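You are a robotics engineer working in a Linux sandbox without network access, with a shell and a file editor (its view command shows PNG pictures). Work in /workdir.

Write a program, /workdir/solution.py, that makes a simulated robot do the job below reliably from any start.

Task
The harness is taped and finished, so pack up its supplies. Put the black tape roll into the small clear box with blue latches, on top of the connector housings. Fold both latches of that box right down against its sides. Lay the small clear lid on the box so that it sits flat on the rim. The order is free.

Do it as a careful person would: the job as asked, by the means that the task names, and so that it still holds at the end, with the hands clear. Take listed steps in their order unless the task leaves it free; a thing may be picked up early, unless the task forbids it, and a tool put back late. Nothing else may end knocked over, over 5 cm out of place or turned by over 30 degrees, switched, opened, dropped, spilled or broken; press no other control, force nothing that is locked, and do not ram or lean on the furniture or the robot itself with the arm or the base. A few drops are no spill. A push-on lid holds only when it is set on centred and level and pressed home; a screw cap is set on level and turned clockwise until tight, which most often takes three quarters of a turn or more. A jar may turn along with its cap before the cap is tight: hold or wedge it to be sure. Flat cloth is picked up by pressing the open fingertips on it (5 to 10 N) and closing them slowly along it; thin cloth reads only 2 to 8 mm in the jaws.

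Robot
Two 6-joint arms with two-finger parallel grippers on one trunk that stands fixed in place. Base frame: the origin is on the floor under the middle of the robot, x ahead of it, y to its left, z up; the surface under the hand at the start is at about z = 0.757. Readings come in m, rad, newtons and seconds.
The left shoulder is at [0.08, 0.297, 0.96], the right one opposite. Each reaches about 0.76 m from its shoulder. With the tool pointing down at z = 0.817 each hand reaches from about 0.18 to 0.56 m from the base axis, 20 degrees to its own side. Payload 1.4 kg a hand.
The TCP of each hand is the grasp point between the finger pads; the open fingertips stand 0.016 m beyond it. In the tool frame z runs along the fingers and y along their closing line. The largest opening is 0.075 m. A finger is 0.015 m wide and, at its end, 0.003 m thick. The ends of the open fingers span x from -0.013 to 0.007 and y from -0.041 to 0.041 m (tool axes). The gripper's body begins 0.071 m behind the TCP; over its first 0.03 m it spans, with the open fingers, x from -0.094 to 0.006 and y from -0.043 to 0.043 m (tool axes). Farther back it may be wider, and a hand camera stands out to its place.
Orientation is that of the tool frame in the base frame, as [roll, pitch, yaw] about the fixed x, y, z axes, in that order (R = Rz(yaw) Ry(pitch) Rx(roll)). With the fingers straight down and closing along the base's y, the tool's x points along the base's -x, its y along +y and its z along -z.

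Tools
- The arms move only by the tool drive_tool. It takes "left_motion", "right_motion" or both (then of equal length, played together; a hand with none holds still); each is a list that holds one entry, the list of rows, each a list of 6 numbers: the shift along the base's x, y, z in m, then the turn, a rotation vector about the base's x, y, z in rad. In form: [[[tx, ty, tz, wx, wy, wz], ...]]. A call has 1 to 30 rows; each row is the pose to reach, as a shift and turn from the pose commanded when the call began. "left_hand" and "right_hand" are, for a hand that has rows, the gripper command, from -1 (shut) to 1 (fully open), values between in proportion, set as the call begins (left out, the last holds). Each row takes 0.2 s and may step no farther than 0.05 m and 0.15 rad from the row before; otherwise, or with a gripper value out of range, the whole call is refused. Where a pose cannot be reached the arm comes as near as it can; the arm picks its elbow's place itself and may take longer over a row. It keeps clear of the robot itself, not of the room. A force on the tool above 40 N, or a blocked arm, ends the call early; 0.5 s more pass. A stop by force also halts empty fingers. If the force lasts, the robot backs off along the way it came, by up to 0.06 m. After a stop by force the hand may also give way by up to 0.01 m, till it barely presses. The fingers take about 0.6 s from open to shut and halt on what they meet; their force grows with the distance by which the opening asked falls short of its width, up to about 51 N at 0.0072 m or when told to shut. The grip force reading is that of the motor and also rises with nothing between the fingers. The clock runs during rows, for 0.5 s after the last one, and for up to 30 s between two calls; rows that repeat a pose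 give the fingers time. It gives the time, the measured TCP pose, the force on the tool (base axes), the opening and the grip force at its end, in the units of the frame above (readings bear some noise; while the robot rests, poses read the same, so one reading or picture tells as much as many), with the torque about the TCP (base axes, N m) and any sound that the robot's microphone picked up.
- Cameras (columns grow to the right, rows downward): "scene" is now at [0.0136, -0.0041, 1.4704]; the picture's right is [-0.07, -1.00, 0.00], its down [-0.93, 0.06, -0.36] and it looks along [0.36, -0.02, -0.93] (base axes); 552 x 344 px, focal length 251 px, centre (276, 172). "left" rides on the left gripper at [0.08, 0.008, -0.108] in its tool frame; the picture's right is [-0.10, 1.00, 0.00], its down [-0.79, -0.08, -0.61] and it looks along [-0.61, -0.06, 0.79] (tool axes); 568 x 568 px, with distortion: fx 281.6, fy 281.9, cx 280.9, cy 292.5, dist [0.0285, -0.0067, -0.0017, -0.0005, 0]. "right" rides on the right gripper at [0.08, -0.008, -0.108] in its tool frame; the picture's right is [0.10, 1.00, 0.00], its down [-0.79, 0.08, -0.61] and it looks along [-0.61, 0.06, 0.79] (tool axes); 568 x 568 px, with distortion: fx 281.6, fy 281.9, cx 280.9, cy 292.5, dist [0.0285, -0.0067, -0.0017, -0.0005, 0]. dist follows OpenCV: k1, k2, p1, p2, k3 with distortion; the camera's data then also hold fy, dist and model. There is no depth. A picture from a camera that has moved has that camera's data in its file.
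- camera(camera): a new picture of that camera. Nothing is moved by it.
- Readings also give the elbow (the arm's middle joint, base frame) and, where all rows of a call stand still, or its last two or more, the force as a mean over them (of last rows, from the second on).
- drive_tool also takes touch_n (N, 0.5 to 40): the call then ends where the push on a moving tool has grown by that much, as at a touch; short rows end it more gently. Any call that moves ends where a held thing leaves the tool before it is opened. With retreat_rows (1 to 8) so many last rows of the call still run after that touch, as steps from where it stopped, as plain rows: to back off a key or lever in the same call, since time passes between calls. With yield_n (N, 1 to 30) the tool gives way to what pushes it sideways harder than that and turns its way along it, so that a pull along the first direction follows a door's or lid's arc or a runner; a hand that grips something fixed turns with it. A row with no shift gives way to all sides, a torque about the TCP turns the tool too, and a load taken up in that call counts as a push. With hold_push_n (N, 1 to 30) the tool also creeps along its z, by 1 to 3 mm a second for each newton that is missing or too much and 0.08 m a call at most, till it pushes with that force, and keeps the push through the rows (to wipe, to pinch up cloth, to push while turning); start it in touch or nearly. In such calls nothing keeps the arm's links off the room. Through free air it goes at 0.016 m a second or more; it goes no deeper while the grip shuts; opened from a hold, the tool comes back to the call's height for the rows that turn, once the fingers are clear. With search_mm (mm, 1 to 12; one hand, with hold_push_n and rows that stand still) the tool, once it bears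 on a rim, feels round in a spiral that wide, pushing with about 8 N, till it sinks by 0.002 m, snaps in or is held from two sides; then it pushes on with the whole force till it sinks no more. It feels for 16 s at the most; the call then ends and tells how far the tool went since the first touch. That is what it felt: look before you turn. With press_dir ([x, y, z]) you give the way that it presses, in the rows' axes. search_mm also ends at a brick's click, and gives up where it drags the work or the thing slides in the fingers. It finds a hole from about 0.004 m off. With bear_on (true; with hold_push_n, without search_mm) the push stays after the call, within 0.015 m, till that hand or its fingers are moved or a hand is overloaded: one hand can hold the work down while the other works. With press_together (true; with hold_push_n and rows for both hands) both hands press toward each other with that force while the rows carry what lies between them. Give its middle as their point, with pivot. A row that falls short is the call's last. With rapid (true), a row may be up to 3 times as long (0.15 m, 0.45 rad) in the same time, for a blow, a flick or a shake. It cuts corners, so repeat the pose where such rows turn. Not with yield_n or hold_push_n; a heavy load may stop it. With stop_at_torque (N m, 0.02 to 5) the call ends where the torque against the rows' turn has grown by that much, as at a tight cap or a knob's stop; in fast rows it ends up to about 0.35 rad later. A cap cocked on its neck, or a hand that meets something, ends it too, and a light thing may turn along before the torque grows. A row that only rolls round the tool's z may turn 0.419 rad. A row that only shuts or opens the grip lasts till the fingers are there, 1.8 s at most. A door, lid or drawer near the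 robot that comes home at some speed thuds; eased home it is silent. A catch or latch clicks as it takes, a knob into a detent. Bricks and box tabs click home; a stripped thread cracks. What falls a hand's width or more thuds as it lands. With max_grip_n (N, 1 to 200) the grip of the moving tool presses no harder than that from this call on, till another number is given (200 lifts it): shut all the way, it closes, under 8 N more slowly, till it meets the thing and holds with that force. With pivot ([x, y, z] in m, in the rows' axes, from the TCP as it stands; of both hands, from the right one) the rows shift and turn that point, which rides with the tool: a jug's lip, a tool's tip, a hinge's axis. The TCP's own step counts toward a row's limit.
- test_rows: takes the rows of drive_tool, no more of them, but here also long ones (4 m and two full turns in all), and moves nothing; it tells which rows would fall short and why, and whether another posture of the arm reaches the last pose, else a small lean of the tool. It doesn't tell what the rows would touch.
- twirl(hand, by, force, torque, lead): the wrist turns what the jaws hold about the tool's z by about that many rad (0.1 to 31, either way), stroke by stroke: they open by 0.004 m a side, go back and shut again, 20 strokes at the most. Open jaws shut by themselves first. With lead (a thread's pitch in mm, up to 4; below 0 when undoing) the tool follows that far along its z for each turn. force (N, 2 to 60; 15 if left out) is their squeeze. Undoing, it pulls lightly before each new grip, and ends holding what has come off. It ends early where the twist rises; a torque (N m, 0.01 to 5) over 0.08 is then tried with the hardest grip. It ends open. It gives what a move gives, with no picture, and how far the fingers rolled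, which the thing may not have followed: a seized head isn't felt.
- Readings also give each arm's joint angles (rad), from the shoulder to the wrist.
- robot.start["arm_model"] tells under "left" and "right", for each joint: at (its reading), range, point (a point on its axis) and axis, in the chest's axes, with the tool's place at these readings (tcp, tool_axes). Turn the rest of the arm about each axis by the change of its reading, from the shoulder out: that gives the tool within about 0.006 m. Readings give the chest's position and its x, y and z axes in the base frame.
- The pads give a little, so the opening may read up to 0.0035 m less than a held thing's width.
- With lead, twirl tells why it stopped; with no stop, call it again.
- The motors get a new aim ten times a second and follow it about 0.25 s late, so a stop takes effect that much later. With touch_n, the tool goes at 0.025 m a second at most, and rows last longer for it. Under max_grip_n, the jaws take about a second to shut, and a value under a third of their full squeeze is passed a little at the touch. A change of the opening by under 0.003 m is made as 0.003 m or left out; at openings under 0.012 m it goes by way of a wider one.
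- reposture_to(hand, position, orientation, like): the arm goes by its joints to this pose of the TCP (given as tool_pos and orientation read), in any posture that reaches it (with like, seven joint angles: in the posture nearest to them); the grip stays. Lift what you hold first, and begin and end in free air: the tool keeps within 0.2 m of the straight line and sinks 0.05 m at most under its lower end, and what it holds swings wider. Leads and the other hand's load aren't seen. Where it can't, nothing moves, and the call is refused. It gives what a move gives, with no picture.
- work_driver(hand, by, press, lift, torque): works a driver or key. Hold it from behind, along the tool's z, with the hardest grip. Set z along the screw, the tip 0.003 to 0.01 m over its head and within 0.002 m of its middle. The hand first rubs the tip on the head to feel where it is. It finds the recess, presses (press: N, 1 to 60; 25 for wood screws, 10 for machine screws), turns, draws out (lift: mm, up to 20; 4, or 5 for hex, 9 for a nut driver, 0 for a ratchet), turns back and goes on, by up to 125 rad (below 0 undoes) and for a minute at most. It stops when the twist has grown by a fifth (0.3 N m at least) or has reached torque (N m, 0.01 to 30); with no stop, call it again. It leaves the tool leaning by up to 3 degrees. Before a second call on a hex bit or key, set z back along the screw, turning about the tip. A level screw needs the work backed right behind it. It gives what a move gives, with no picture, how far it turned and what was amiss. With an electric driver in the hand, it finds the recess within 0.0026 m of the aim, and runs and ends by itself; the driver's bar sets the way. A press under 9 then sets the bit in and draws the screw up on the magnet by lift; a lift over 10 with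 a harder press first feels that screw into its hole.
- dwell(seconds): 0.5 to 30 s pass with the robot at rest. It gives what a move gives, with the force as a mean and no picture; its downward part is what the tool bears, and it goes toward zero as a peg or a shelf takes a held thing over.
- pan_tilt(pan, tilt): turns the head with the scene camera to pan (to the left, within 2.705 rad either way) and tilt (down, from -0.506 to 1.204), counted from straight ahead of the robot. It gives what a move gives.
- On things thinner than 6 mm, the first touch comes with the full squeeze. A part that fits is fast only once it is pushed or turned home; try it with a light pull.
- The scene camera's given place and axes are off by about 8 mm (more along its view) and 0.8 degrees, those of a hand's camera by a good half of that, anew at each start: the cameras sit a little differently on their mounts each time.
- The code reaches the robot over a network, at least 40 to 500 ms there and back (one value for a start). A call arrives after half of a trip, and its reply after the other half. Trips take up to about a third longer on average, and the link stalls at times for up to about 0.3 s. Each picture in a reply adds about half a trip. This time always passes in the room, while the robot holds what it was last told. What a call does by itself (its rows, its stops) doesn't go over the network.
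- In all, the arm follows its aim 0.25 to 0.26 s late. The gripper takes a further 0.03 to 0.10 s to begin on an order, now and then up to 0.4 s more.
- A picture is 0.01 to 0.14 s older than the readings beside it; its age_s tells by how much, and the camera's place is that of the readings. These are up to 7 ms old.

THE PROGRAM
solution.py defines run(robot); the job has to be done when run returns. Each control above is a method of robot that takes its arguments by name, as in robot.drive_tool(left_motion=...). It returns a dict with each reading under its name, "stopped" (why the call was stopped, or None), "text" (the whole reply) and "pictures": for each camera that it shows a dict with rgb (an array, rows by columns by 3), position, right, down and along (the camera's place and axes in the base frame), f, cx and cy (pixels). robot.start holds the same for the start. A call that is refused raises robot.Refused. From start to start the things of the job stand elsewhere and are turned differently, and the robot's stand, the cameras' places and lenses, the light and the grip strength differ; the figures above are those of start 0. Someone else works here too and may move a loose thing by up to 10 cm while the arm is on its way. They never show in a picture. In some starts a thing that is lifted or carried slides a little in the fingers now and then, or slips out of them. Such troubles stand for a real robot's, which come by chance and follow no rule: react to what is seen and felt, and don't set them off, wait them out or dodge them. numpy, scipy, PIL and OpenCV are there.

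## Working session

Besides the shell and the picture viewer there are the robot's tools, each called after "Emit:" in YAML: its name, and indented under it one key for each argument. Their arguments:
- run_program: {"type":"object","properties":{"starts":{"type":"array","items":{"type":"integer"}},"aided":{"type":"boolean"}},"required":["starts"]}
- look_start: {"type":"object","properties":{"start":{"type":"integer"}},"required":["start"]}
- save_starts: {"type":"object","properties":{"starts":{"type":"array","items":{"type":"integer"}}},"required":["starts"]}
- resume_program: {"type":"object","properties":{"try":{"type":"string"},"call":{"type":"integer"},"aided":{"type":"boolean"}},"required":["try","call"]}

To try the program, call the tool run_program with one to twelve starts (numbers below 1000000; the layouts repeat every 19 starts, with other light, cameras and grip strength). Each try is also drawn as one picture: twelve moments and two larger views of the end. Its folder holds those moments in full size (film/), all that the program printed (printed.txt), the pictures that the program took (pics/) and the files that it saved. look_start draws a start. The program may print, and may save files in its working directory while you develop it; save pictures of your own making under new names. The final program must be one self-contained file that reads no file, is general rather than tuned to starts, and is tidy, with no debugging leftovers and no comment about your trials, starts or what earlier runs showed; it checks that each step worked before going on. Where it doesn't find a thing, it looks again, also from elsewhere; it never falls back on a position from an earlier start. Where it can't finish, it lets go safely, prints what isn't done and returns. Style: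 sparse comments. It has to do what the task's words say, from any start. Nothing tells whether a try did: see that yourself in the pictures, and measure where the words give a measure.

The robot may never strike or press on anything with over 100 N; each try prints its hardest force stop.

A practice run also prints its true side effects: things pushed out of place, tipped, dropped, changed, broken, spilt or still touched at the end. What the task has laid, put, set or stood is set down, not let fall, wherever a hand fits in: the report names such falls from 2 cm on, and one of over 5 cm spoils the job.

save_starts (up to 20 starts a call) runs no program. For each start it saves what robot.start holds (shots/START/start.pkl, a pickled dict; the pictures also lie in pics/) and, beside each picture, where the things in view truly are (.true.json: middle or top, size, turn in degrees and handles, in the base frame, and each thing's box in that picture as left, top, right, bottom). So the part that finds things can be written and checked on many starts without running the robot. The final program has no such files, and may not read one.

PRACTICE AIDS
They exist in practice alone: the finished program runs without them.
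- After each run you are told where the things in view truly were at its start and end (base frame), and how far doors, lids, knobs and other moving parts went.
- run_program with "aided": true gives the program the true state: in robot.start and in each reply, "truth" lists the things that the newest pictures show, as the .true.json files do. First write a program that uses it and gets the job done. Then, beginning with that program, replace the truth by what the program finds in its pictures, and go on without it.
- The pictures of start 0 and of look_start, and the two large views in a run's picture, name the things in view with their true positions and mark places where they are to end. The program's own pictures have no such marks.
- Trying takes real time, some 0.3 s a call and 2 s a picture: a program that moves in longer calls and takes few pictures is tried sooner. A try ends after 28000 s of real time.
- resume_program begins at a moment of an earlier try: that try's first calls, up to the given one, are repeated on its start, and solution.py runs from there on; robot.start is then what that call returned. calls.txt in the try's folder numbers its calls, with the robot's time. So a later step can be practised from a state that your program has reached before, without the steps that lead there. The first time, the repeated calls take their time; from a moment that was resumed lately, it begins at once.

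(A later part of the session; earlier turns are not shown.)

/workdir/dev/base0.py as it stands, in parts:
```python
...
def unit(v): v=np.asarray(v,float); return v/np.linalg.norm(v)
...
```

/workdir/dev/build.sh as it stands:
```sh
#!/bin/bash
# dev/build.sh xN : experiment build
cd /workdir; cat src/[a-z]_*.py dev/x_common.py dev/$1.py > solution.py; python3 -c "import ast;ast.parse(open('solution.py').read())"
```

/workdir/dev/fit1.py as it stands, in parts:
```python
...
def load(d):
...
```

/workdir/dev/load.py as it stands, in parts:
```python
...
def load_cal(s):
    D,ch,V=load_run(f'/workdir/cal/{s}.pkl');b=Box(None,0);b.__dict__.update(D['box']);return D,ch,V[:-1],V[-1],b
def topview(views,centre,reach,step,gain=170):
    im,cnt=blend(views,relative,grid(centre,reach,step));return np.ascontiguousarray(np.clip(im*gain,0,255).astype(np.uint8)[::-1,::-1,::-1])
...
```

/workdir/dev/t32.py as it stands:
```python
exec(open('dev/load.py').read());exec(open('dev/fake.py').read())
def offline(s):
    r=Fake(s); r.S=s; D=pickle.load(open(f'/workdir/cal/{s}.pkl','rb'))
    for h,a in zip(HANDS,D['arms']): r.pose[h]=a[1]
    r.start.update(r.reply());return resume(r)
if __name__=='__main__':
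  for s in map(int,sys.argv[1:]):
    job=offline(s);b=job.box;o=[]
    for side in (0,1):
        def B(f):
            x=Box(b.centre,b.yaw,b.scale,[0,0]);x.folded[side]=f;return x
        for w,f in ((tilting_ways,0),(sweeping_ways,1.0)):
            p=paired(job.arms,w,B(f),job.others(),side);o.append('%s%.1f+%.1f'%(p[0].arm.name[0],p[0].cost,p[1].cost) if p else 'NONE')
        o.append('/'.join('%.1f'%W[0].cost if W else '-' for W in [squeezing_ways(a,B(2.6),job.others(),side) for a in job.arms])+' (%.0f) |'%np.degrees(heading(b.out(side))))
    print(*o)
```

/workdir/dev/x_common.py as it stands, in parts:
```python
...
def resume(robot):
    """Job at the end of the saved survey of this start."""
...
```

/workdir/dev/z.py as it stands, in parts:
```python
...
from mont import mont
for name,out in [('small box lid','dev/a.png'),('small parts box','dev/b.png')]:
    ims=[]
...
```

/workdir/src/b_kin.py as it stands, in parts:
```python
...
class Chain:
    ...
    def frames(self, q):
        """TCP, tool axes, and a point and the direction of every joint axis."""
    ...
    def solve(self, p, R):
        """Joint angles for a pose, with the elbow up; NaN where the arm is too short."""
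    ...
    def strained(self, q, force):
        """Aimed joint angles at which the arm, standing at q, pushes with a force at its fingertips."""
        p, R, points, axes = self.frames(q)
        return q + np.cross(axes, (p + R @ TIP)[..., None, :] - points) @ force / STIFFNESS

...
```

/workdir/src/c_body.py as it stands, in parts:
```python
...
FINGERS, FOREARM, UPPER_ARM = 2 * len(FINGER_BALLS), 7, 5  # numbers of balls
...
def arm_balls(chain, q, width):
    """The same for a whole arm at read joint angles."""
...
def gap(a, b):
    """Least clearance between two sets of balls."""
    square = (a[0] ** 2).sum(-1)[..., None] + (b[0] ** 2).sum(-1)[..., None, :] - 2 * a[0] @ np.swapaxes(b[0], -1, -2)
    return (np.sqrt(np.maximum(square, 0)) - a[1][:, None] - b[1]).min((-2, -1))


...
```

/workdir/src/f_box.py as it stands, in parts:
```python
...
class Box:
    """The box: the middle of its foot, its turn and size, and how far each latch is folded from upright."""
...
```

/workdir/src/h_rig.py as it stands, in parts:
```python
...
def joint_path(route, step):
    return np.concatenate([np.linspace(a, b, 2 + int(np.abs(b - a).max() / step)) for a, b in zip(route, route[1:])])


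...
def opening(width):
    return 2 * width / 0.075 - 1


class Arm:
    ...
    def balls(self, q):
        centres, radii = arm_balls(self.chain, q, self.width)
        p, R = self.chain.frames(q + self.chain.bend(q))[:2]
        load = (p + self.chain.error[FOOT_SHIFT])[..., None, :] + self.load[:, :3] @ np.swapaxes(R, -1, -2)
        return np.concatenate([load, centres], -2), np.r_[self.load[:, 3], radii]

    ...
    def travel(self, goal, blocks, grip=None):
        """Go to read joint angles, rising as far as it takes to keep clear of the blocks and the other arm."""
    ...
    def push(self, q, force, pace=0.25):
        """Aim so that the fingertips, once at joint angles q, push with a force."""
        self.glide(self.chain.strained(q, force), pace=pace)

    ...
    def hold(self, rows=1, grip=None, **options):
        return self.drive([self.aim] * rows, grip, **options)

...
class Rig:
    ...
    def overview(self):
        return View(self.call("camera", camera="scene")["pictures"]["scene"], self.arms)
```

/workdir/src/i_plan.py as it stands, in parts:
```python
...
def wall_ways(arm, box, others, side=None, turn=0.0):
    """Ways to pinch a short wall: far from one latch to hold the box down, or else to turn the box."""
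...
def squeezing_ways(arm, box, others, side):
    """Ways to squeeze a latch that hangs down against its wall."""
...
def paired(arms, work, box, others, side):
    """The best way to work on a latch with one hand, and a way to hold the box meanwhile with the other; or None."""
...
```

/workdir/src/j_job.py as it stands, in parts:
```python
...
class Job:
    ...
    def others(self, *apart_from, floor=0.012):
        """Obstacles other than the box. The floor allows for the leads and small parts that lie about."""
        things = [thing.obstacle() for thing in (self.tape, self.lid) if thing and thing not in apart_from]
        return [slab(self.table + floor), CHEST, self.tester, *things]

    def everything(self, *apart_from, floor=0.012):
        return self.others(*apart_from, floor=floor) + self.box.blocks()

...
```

```bash
cd /workdir; export OMP_NUM_THREADS=1 OPENBLAS_NUM_THREADS=1; cat dev/mont.py; cat > dev/t34.py <<'EOF'
exec(open('dev/load.py').read())
ims=[]
for s in map(int,sys.argv[1:]):
    D,ch,V,sc,b=load_cal(s);c=np.r_[b.centre[:2],D['table']+0.004]
    im=topview(V,c,0.2,0.001);cv2.putText(im,str(s),(5,25),0,0.9,(0,0,255),2);ims.append(im)
cv2.imwrite('dev/a.png',np.vstack([np.hstack(ims[:3]),np.hstack(ims[3:6])]))
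EOF
python3 dev/t34.py 1 3 7 8 11 14; python3 dev/t32.py $(seq 0 18) | paste - -
```

```text
import sys,cv2,numpy as np
def mont(files,out,cols,scale=1.0,crop=None,label=True):
    ims=[]
    for f in files:
        im=cv2.imread(f) if isinstance(f,str) else f
        if crop: im=im[crop[1]:crop[3],crop[0]:crop[2]]
        im=cv2.resize(im,None,fx=scale,fy=scale,interpolation=cv2.INTER_CUBIC if scale>1 else cv2.INTER_AREA)
        if label and isinstance(f,str): cv2.putText(im,f[-32:],(3,12),0,0.4,(0,255,255),1)
        ims.append(im)
    h=max(i.shape[0] for i in ims);w=max(i.shape[1] for i in ims)
    rows=(len(ims)+cols-1)//cols
    M=np.zeros((rows*h,cols*w,3),np.uint8)
    for k,i in enumerate(ims): M[k//cols*h:k//cols*h+i.shape[0],k%cols*w:k%cols*w+i.shape[1]]=i
    cv2.imwrite(out,M)
if __name__=='__main__':
    mont(sys.argv[4:],sys.argv[1],int(sys.argv[2]),float(sys.argv[3]))
start 0	l0.3+0.2 l0.1+0.2 0.0/- (54) | l1.2+0.1 r0.0+0.0 0.0/0.4 (-126) |
start 1	r1.2+0.1 r0.2+0.1 0.0/0.2 (161) | NONE NONE 0.0/1.0 (-19) |
start 2	l0.3+0.2 l0.1+0.1 0.0/- (51) | l0.8+0.1 r0.0+0.0 0.0/0.0 (-129) |
start 3	r0.2+0.1 l0.1+0.1 0.0/0.1 (163) | NONE NONE -/1.0 (-17) |
start 4	l0.0+0.5 l0.0+0.0 0.0/0.2 (115) | r0.5+0.2 r0.1+0.0 0.1/0.1 (-65) |
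start 5	l0.2+0.5 l0.1+0.0 0.1/- (58) | r0.4+0.5 r0.0+0.0 0.1/0.0 (-122) |
start 6	l0.4+0.0 l0.7+0.0 0.1/- (39) | r0.3+0.1 r0.0+0.0 0.1/0.0 (-141) |
start 7	r0.5+0.2 l0.1+0.1 -/0.1 (143) | NONE r1.8+0.2 -/0.2 (-37) |
start 8	l0.2+0.1 l0.1+0.1 0.0/0.1 (158) | NONE NONE -/0.6 (-22) |
start 9	l0.3+0.2 l0.1+0.0 0.1/0.6 (67) | r0.0+0.5 r0.0+0.0 0.1/0.0 (-113) |
start 10	l0.3+0.2 l0.0+0.0 0.0/- (67) | r0.1+0.6 r0.0+0.0 0.0/0.0 (-113) |
start 11	NONE l1.1+0.0 0.0/- (19) | r0.6+0.1 r0.1+0.1 0.0/0.0 (-161) |
start 12	l0.0+0.5 l0.0+0.0 0.0/0.1 (118) | r0.9+0.2 r0.1+0.0 0.5/0.1 (-62) |
start 13	l0.1+0.5 l0.1+0.2 0.0/- (67) | l0.5+0.7 r0.0+0.0 0.0/0.1 (-113) |
start 14	l0.9+0.5 l0.9+0.2 0.1/- (48) | l0.3+0.4 r0.0+0.0 0.1/- (-132) |
start 15	l1.0+0.2 l0.9+0.2 0.1/- (37) | l0.7+0.1 r0.1+0.1 0.0/0.0 (-143) |
start 16	l0.0+0.5 l0.0+0.0 0.0/- (84) | r0.3+0.5 r0.0+0.0 0.0/0.1 (-96) |
start 17	l0.3+0.0 l0.2+0.0 0.0/- (37) | r0.5+0.2 r0.0+0.1 0.0/0.0 (-143) |
start 18	l0.3+0.2 l0.1+0.0 0.1/0.1 (66) | r0.0+0.6 r0.0+0.0 0.2/0.0 (-114) |
```

View /workdir/dev/a.png

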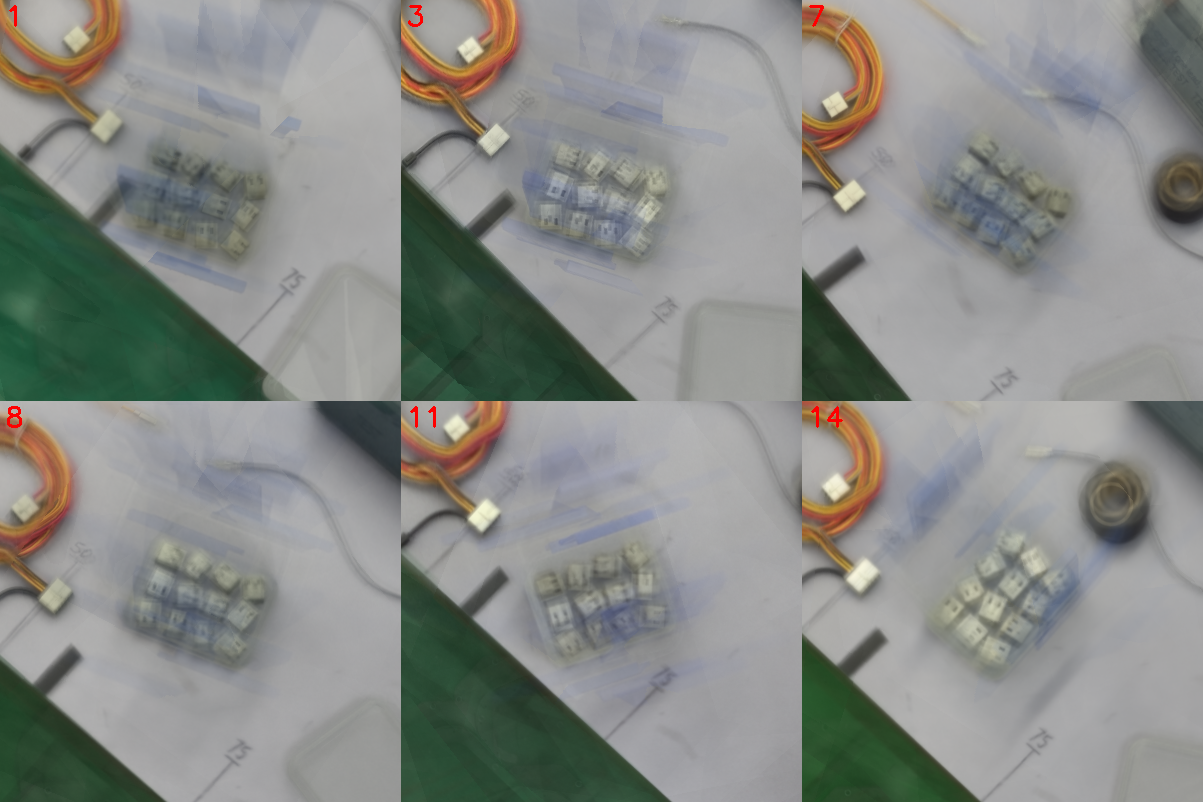

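```bash
cd /workdir; export OMP_NUM_THREADS=1 OPENBLAS_NUM_THREADS=1; cat > dev/t35.py <<'EOF'
__name__='x';exec(open('dev/t32.py').read())
for s,side in ((1,1),(3,1),(7,1),(8,1),(11,0)):
    job=offline(s);b=job.box
    for turn in (-0.9,-0.7,-0.5,-0.35,-0.2,0.2,0.35,0.5,0.7,0.9):
        o=[];t=time.time()
        for sd in (side,1-side):
          def B(f):
            x=Box(b.centre,b.yaw+turn,b.scale,[0,0]);x.folded[sd]=f;return x
          for w,f in ((tilting_ways,0),(sweeping_ways,1.0)):
            p=paired(job.arms,w,B(f),job.others(),sd);o.append('%s%.1f+%.1f'%(p[0].arm.name[0],p[0].cost,p[1].cost) if p else 'NONE')
          o.append('/'.join('%.1f'%W[0].cost if W else '-' for W in [squeezing_ways(a,B(2.6),job.others(),sd) for a in job.arms])+' |')
        o.append('/'.join('%.1f'%W[0].cost if W else '-' for W in [wall_ways(a,b,job.others(),None,turn) for a in job.arms]))
        if o[0]!='NONE':print('  ',turn,*o,'%.1fs'%(time.time()-t))
EOF
python3 dev/t35.py
```

```text
start 1
   -0.9 r0.4+0.0 r0.1+0.0 0.0/0.2 | l0.0+0.2 l0.0+0.2 0.0/- | 0.0/- 0.7s
   -0.7 r0.4+0.0 r0.1+0.0 0.0/0.2 | l0.0+0.5 l0.0+0.5 0.0/0.5 | 0.0/- 0.6s
   -0.5 r0.3+0.0 r0.2+0.0 0.0/0.2 | r1.8+0.1 r1.6+0.1 0.0/0.7 | 0.0/- 0.5s
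   -0.35 r0.3+0.0 r0.9+0.0 0.0/0.7 | r0.9+0.1 r0.5+0.3 0.0/0.4 | 0.0/- 0.4s
   -0.2 r1.3+0.0 r1.4+0.0 0.0/0.5 | r1.2+0.1 r0.2+0.1 0.0/0.2 | 0.0/- 0.5s
start 3
   -0.9 r0.2+0.5 r0.1+0.0 0.1/0.1 | l0.0+0.5 l0.0+0.2 0.0/0.5 | 0.0/- 0.6s
   -0.7 r0.3+0.2 r0.2+0.0 0.2/0.2 | r0.6+0.3 l0.0+0.9 0.0/0.2 | 0.0/- 0.6s
   -0.5 r0.3+0.2 r0.5+0.0 -/0.2 | r0.6+0.1 r0.6+0.3 0.0/0.2 | 0.0/- 0.4s
   -0.35 r1.1+0.2 r1.1+0.2 -/0.2 | r0.4+0.1 l0.0+0.1 0.0/0.2 | 0.0/0.1 0.7s
start 7
   -0.9 r0.6+1.2 r0.1+0.0 0.6/0.1 | l0.4+0.5 l0.0+0.0 0.1/0.2 | 0.1/0.2 0.6s
   -0.7 r1.0+1.2 r0.1+0.0 -/0.1 | l0.3+0.5 l0.0+0.0 0.1/0.1 | 0.1/0.1 0.7s
   -0.5 r1.3+1.2 r0.3+0.2 -/0.1 | l0.7+0.5 l0.0+0.0 0.1/0.1 | 0.1/0.0 0.9s
   -0.35 r1.7+0.5 r0.4+0.2 -/0.1 | r0.6+0.7 l0.0+0.0 0.0/0.1 | 0.1/0.0 0.9s
   -0.2 r2.1+0.5 r0.9+0.2 -/0.2 | r0.4+0.4 l0.0+0.0 0.0/0.1 | 0.1/0.0 0.8s
start 8
   -0.9 r0.5+1.4 r0.1+0.0 0.7/0.1 | l0.3+0.5 l0.0+0.0 0.1/0.2 | 0.1/0.2 0.8s
   -0.7 r1.0+0.5 r0.1+0.0 -/0.1 | l0.3+0.5 l0.0+0.0 0.0/0.2 | 0.1/0.0 0.8s
   -0.5 r1.1+0.2 r0.5+0.0 -/0.2 | r0.6+0.3 l0.0+0.0 0.0/0.1 | 0.1/0.0 0.9s
   -0.35 r1.4+0.2 r1.1+0.0 -/0.2 | r0.4+0.1 l0.0+0.0 0.0/0.1 | 0.1/0.0 0.9s
   -0.2 r2.1+0.2 r1.5+0.2 -/0.2 | r0.4+0.1 l0.1+0.1 0.0/0.1 | 0.1/0.0 0.8s
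start 11
   -0.9 r0.4+0.0 r0.2+0.0 -/0.1 | l0.2+0.1 l0.0+0.0 0.0/0.0 | 0.0/0.0 0.7s
   -0.7 r1.0+0.0 r0.9+0.0 1.2/0.1 | l0.6+0.1 l0.1+0.1 0.0/0.0 | 0.0/0.0 0.7s
   0.2 l1.1+0.0 l0.3+0.0 0.0/- | r0.5+0.1 r0.1+0.1 0.0/0.0 | 0.0/0.0 0.9s
   0.35 l0.3+0.0 l0.2+0.0 0.0/- | r0.3+0.1 r0.0+0.0 0.0/0.0 | 0.0/0.0 0.9s
   0.5 l0.3+0.0 l0.1+0.0 0.0/- | r0.2+0.0 r0.0+0.0 0.0/0.0 | 0.0/0.0 0.9s
   0.7 l0.3+0.2 l0.1+0.0 0.0/- | r0.0+0.2 r0.0+0.0 0.0/0.0 | 0.0/0.0 0.9s
   0.9 l0.3+0.2 l0.0+0.0 0.0/- | r0.0+0.5 r0.0+0.0 0.0/0.0 | 0.0/0.1 1.0s
```

```bash
cd /workdir; export OMP_NUM_THREADS=1 OPENBLAS_NUM_THREADS=1; cat > dev/t36.py <<'EOF'
__name__='x';exec(open('dev/t32.py').read())
job=offline(0);b=job.box;b.folded[:]=2.6,0
L,R=job.arms
L.q=squeezing_ways(L,b,job.others(),0)[0].q[0];L.width=0.04;b.folded[0]=np.pi
w,h=paired(job.arms,tilting_ways,b,job.others(),1);R.q=h.q[-1];R.width=0.003
print(gap(L.balls(L.q),h.balls).min())
def glide(*g,**k):
    path=joint_path([L.q,*g],0.1);np.set_printoptions(precision=2);print(np.array([L.q,*g]));print((gap(L.balls(path),R.balls(R.q))*1e3).round())
    E=[a.chain.error.copy() for a in job.arms]
    for a in job.arms:a.chain.error[:]=0
    print((gap(L.balls(path),R.balls(R.q))*1e3).round())
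    for a,e in zip(job.arms,E):a.chain.error[:]=e
L.glide=glide
L.travel(w.q[0],job.everything());L.q=L.rest;L.travel(w.q[0],job.everything())
EOF
python3 dev/t36.py
```

```text
start 0
-0.02711835934924364
[[ 0.25  0.98  0.89  1.28  1.52 -0.4 ]
 [ 0.25  0.98  0.89  1.28  1.52 -0.4 ]
 [-0.89  0.04  1.7   1.4   1.57 -0.39]
 [ 0.47  0.07  2.3  -0.    1.46 -0.15]
 [ 0.47  0.17  2.3  -0.    1.46 -0.15]]
[-27. -27. -27.  11.  58. 106. 152. 197. 239. 279. 316. 350. 377. 380. 382. 382. 380. 374. 342. 308. 273. 237. 201. 166. 133. 106.  87.  69.  47.  35.  35.  43.  51.]
[-30. -30. -30.   2.  51.  97. 143. 186. 228. 267. 304. 338. 368. 371. 372. 372. 370. 361. 329. 295. 260. 224. 188. 153. 119.  91.  74.  59.  42.  29.  29.  38.  40.]
[[-0.89  0.04  1.7   1.4   1.57 -0.39]
 [-0.89  0.04  1.7   1.4   1.57 -0.39]
 [ 0.47  0.07  2.3  -0.    1.46 -0.15]
 [ 0.47  0.17  2.3  -0.    1.46 -0.15]]
[382. 382. 382. 380. 374. 342. 308. 273. 237. 201. 166. 133. 106.  87.  69.  47.  35.  35.  43.  51.]
[372. 372. 372. 370. 361. 329. 295. 260. 224. 188. 153. 119.  91.  74.  59.  42.  29.  29.  38.  40.]
```

```bash
cd /workdir; cat > dev/x10.py <<'EOF'


def run(robot):
    import re
    job = resume(robot)
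    L, R = job.arms
    print(L.q, R.q, L.width, R.width)
    names=['fin']*FINGERS+['rail']*12+['mot']*3+['h1','h2','h3','cam']+['m1','m2','wr','el']+['fa%d'%i for i in range(6)]+['ua']*5
    def near(ql, qr):
        B = [arm_balls(L.chain, ql, L.width), arm_balls(R.chain, qr, R.width)]
        D = np.linalg.norm(B[0][0][:, None] - B[1][0][None], axis=-1) - B[0][1][:, None] - B[1][1]
        return [(round(D[a, b] * 1e3), names[a], names[b]) for a, b in zip(*np.unravel_index(np.argsort(D.ravel())[:4], D.shape))]
    print(near(L.q, R.q))
    for a in job.arms: a.chain.error[:] = 0
    print(near(L.q, R.q))
    job.rig.overview()
EOF
bash dev/build.sh x10
```

```text
(no output)
```

Emit:
resume_program:
  try: "023_start0"
  call: 148
  aided: true

```text
start 0: the program ran to its end; ended at 274 s after 1 calls; force stops 0; side effects: small box is still touched; picture: runs/025_start0/film.png
truly, at the start (base frame, m): left latch of the small parts box middle [0.498, 0.196, 0.821], turned to 180.0 degrees (shut 0.0, open 180.0); right latch of the small parts box middle [0.424, 0.094, 0.821], turned to 180.0 degrees (shut 0.0, open 180.0); insulating tape middle [0.48, -0.212, 0.766], turned 19.0 degrees; small parts box middle [0.461, 0.145, 0.785], turned -126.0 degrees; small box lid middle [0.388, -0.03, 0.767], turned 120.0 degrees; small box rim top [0.461, 0.145, 0.812], turned -126.0 degrees; connector housing middle [0.423, 0.172, 0.766], turned 141.0 degrees; connector housing middle [0.406, 0.147, 0.766], turned 162.0 degrees; connector housing middle [0.441, 0.197, 0.766], turned -125.0 degrees; connector housing middle [0.448, 0.154, 0.766], turned -107.0 degrees; connector housing middle [0.43, 0.13, 0.766], turned -27.0 degrees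; connector housing middle [0.466, 0.179, 0.766], turned 123.0 degrees; connector housing middle [0.473, 0.136, 0.766], turned -126.0 degrees; connector housing middle [0.455, 0.112, 0.766], turned -17.0 degrees; connector housing middle [0.491, 0.161, 0.766], turned 32.0 degrees; small black harness plug middle [0.504, 0.304, 0.76], turned 137.0 degrees
truly, at the end (base frame, m): left latch of the small parts box middle [0.496, 0.202, 0.792], turned to -0.0 degrees (shut 0.0, open 180.0); right latch of the small parts box middle [0.416, 0.103, 0.821], turned to 180.0 degrees (shut 0.0, open 180.0); insulating tape middle [0.48, -0.212, 0.766], turned 19.0 degrees; small parts box middle [0.455, 0.152, 0.785], turned -129.0 degrees; small box lid middle [0.388, -0.03, 0.767], turned 120.0 degrees; small box rim top [0.455, 0.152, 0.812], turned -129.0 degrees; connector housing middle [0.51, 0.147, 0.766], turned -16.0 degrees; connector housing middle [0.49, 0.123, 0.766], turned -61.0 degrees; connector housing middle [0.486, 0.166, 0.766], turned 29.0 degrees; connector housing middle [0.472, 0.1, 0.766], turned -152.0 degrees; connector housing middle [0.466, 0.141, 0.766], turned -129.0 degrees; connector housing middle [0.447, 0.118, 0.766], turned -21.0 degrees; connector housing middle [0.462, 0.185, 0.766], turned 119.0 degrees; connector housing middle [0.442, 0.161, 0.766], turned -109.0 degrees; 6-way harness connector middle [0.53, 0.22, 0.762], turned -129.0 degrees; connector housing middle [0.424, 0.138, 0.766], turned -30.0 degrees
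truly, parts that move: left latch of the small parts box turns from 0 (shut) to 180 (open) degrees: 180 at the start, -0 to 180 on the way, -0 at the end; right latch of the small parts box turns from 0 (shut) to 180 (open) degrees: 180 at the start, 180 to 180 on the way, 180 at the end; tester power switch turns from -22 (shut) to 22 (open) degrees: -22 at the start, -22 to -22 on the way, -22 at the end; test button slides from 0 (shut) to 4 (open) mm: -0 at the start, -0 to -0 on the way, -0 at the end
start 0
[ 0.374  0.169  2.196  0.108  1.438 -0.194] [ 0.712  1.15   0.859  0.419  1.391 -0.061] 0.0257 0.0025
[(33, 'rail', 'wr'), (36, 'fin', 'mot'), (36, 'fin', 'wr'), (38, 'fin', 'rail')]
[(24, 'fin', 'mot'), (28, 'fin', 'mot'), (29, 'fin', 'rail'), (29, 'rail', 'wr')]
```

```bash
cd /workdir; ls runs/025_start0 runs/025_start0/*/; python3 -c "
import cv2;i=cv2.imread('runs/025_start0/film.png');print(i.shape);h=i.shape[0];cv2.imwrite('dev/a.png',i[int(h*0.58):])"
```

```text
runs/025_start0:
calls.txt
film
film.png
pics
printed.txt
solution.py

runs/025_start0/film/:
00_0s.png
01_18s.png
02_38s.png
03_60s.png
04_78s.png
05_99s.png
06_123s.png
07_147s.png
08_179s.png
09_211s.png
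10_253s.png
11_274s.png

runs/025_start0/pics/:
181_scene.json
181_scene.png
(1000, 1280, 3)
```

View /workdir/dev/a.png

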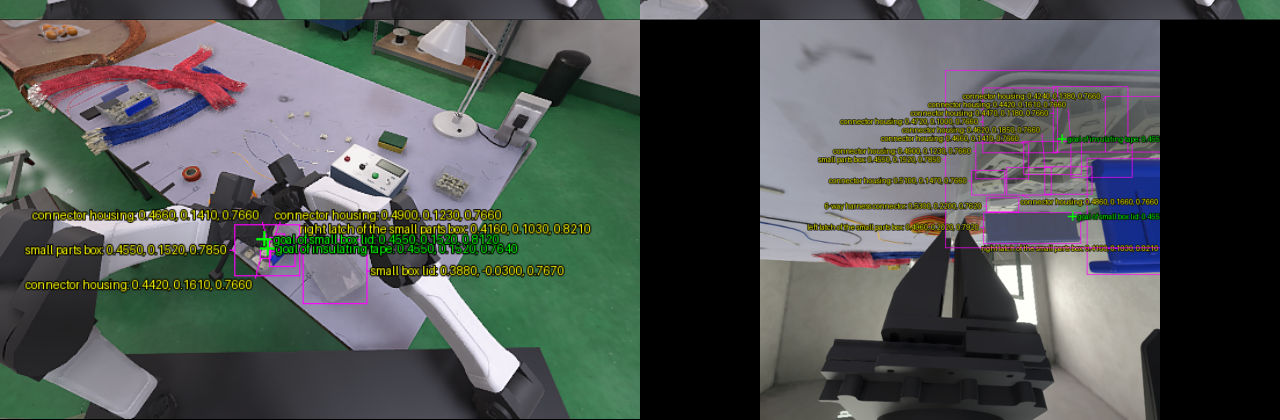

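```bash
cd /workdir; export OMP_NUM_THREADS=1 OPENBLAS_NUM_THREADS=1; cat > dev/t36.py <<'EOF'
__name__='x';exec(open('dev/t32.py').read())
job=offline(0);L,R=job.arms
L.q=np.array([0.374,0.169,2.196,0.108,1.438,-0.194]);R.q=np.array([0.712,1.15,0.859,0.419,1.391,-0.061]);L.width,R.width=0.0257,0.0025
names=['fin']*FINGERS+['rail']*12+['mot']*3+['h1','h2','h3','cam']+['m1','m2','wr','el']+['fa%d'%i for i in range(6)]+['ua']*5
def near(ql, qr):
    B = [arm_balls(L.chain, ql, L.width), arm_balls(R.chain, qr, R.width)]
    D = np.linalg.norm(B[0][0][:, None] - B[1][0][None], axis=-1) - B[0][1][:, None] - B[1][1]
    return [(round(D[a, b] * 1e3), names[a], names[b]) for a, b in zip(*np.unravel_index(np.argsort(D.ravel())[:4], D.shape))]
for a in job.arms:a.chain.error[:]=0
qs=R.chain.strained(R.q,-11*Z);np.set_printoptions(precision=3);print(qs-R.q,R.chain.frames(qs)[0]-R.chain.frames(R.q)[0]);print(near(L.q,qs))
EOF
python3 dev/t36.py
```

```text
start 0
[ 0.     0.086  0.052  0.147  0.025 -0.005] [-0.046 -0.045 -0.081]
[(18, 'fin', 'wr'), (25, 'rail', 'wr'), (30, 'fin', 'wr'), (37, 'fin', 'wr')]
```

```bash
cd /workdir; cat > dev/x10.py <<'EOF'


def run(robot):
    import re
    job = resume(robot)
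    L, R = job.arms
    L.aim = L.read
    names=['fin']*FINGERS+['rail']*12+['mot']*3+['h1','h2','h3','cam']+['m1','m2','wr','el']+['fa%d'%i for i in range(6)]+['ua']*5
    def near(ql, qr):
        B = [arm_balls(L.chain, ql, L.width), arm_balls(R.chain, qr, R.width)]
        D = np.linalg.norm(B[0][0][:, None] - B[1][0][None], axis=-1) - B[0][1][:, None] - B[1][1]
        return [(round(D[a, b] * 1e3), names[a], names[b]) for a, b in zip(*np.unravel_index(np.argsort(D.ravel())[:1], D.shape))]
    for a in job.arms: a.chain.error[:] = 0
    def probe(qs):
        for d in [X, -X, Y, -Y, Z, -Z, X - Y, X + Z, -Y + Z, -Y - Z, X - Z]:
            d = unit(d)
            r = robot.test_rows(left_motion=[[np.r_[d * 0.004 * i, 0, 0, 0].tolist() for i in range(1, 31)]])
            m = re.findall(r'row (\d+): the arm would meet the other', r['text'])
            n = int(m[0]) if m else 30
            q = L.chain.solve(L.aim[0] + d * 0.004 * n, L.aim[1])
            print(d.round(1), m[:1], near(q, R.q), near(q, qs))
    qs = R.chain.strained(R.q, -11 * Z)
    probe(qs)
    R.aim = R.chain.frames(qs)[:2]
    R.push(R.q, np.zeros(3)); print('eased', R.force)
    probe(R.q)
    R.hold(2, opening(0.024)); print('opened')
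    probe(R.q)
EOF
bash dev/build.sh x10
```

```text
(no output)
```

Emit:
resume_program:
  try: "023_start0"
  call: 148
  aided: true

```text
start 0: the program ran to its end; ended at 289 s after 35 calls; force stops 0; side effects: none; picture: runs/026_start0/film.png
truly, at the start (base frame, m): left latch of the small parts box middle [0.498, 0.196, 0.821], turned to 180.0 degrees (shut 0.0, open 180.0); right latch of the small parts box middle [0.424, 0.094, 0.821], turned to 180.0 degrees (shut 0.0, open 180.0); insulating tape middle [0.48, -0.212, 0.766], turned 19.0 degrees; small parts box middle [0.461, 0.145, 0.785], turned -126.0 degrees; small box lid middle [0.388, -0.03, 0.767], turned 120.0 degrees; small box rim top [0.461, 0.145, 0.812], turned -126.0 degrees; connector housing middle [0.423, 0.172, 0.766], turned 141.0 degrees; connector housing middle [0.406, 0.147, 0.766], turned 162.0 degrees; connector housing middle [0.441, 0.197, 0.766], turned -125.0 degrees; connector housing middle [0.448, 0.154, 0.766], turned -107.0 degrees; connector housing middle [0.43, 0.13, 0.766], turned -27.0 degrees; connector housing middle [0.466, 0.179, 0.766], turned 123.0 degrees; connector housing middle [0.473, 0.136, 0.766], turned -126.0 degrees; connector housing middle [0.455, 0.112, 0.766], turned -17.0 degrees; connector housing middle [0.491, 0.161, 0.766], turned 32.0 degrees; small black harness plug middle [0.504, 0.304, 0.76], turned 137.0 degrees
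truly, at the end (base frame, m): left latch of the small parts box middle [0.496, 0.204, 0.792], turned to -0.0 degrees (shut 0.0, open 180.0); right latch of the small parts box middle [0.416, 0.104, 0.821], turned to 180.0 degrees (shut 0.0, open 180.0); small parts box middle [0.455, 0.153, 0.785], turned -129.0 degrees; small box lid middle [0.388, -0.03, 0.767], turned 120.0 degrees; small box rim top [0.455, 0.153, 0.812], turned -129.0 degrees; connector housing middle [0.51, 0.149, 0.766], turned -16.0 degrees; connector housing middle [0.49, 0.124, 0.766], turned -61.0 degrees; connector housing middle [0.472, 0.101, 0.766], turned -152.0 degrees; connector housing middle [0.486, 0.167, 0.766], turned 29.0 degrees; connector housing middle [0.466, 0.143, 0.766], turned -129.0 degrees; connector housing middle [0.448, 0.12, 0.766], turned -21.0 degrees; connector housing middle [0.462, 0.186, 0.766], turned 119.0 degrees; connector housing middle [0.443, 0.162, 0.766], turned -109.0 degrees; 6-way harness connector middle [0.53, 0.22, 0.762], turned -129.0 degrees; connector housing middle [0.424, 0.139, 0.766], turned -30.0 degrees; connector housing middle [0.401, 0.159, 0.766], turned 160.0 degrees
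truly, parts that move: left latch of the small parts box turns from 0 (shut) to 180 (open) degrees: 180 at the start, -0 to 180 on the way, -0 at the end; right latch of the small parts box turns from 0 (shut) to 180 (open) degrees: 180 at the start, 180 to 180 on the way, 180 at the end
start 0
[1. 0. 0.] ['9'] [(-3, 'fin', 'rail')] [(9, 'fin', 'm1')]
[-1. -0. -0.] [] [(105, 'fin', 'fa0')] [(92, 'fin', 'fa0')]
[0. 1. 0.] [] [(91, 'fin', 'rail')] [(114, 'fin', 'm2')]
[-0. -1. -0.] ['2'] [(19, 'fin', 'mot')] [(10, 'fin', 'wr')]
[0. 0. 1.] [] [(39, 'fin', 'wr')] [(49, 'fin', 'wr')]
[-0. -0. -1.] [] [(16, 'rail', 'rail')] [(9, 'fin', 'rail')]
[ 0.7 -0.7  0. ] ['3'] [(12, 'fin', 'mot')] [(9, 'fin', 'wr')]
[0.7 0.  0.7] ['26'] [(-16, 'fin', 'm2')] [(-2, 'fin', 'm2')]
[ 0.  -0.7  0.7] ['3'] [(18, 'rail', 'wr')] [(11, 'fin', 'wr')]
[-0.  -0.7 -0.7] ['3'] [(19, 'fin', 'mot')] [(10, 'fin', 'wr')]
[ 0.7  0.  -0.7] ['11'] [(-3, 'fin', 'rail')] [(0, 'fin', 'm1')]
eased [3.  1.7 0.6]
[1. 0. 0.] ['7'] [(4, 'fin', 'mot')] [(4, 'fin', 'mot')]
[-1. -0. -0.] [] [(106, 'fin', 'fa0')] [(106, 'fin', 'fa0')]
[0. 1. 0.] [] [(90, 'fin', 'rail')] [(90, 'fin', 'rail')]
[-0. -1. -0.] ['8'] [(4, 'rail', 'wr')] [(4, 'rail', 'wr')]
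[0. 0. 1.] ['13'] [(17, 'fin', 'wr')] [(17, 'fin', 'wr')]
[-0. -0. -1.] [] [(18, 'rail', 'rail')] [(18, 'rail', 'rail')]
[ 0.7 -0.7  0. ] ['6'] [(0, 'fin', 'mot')] [(0, 'fin', 'mot')]
[0.7 0.  0.7] ['11'] [(1, 'fin', 'm1')] [(1, 'fin', 'm1')]
[ 0.  -0.7  0.7] ['6'] [(9, 'rail', 'wr')] [(9, 'rail', 'wr')]
[-0.  -0.7 -0.7] ['15'] [(3, 'fin', 'mot')] [(3, 'fin', 'mot')]
[ 0.7  0.  -0.7] ['12'] [(-6, 'fin', 'rail')] [(-6, 'fin', 'rail')]
opened
[1. 0. 0.] ['7'] [(5, 'fin', 'mot')] [(5, 'fin', 'mot')]
[-1. -0. -0.] [] [(106, 'fin', 'fa0')] [(106, 'fin', 'fa0')]
[0. 1. 0.] [] [(91, 'fin', 'rail')] [(91, 'fin', 'rail')]
[-0. -1. -0.] ['8'] [(4, 'rail', 'wr')] [(4, 'rail', 'wr')]
[0. 0. 1.] ['13'] [(17, 'fin', 'wr')] [(17, 'fin', 'wr')]
[-0. -0. -1.] [] [(18, 'fin', 'fin')] [(18, 'fin', 'fin')]
[ 0.7 -0.7  0. ] ['6'] [(0, 'fin', 'mot')] [(0, 'fin', 'mot')]
[0.7 0.  0.7] ['11'] [(1, 'fin', 'm1')] [(1, 'fin', 'm1')]
[ 0.  -0.7  0.7] ['6'] [(9, 'rail', 'wr')] [(9, 'rail', 'wr')]
[-0.  -0.7 -0.7] ['15'] [(4, 'fin', 'mot')] [(4, 'fin', 'mot')]
[ 0.7  0.  -0.7] ['12'] [(-6, 'fin', 'rail')] [(-6, 'fin', 'rail')]
```

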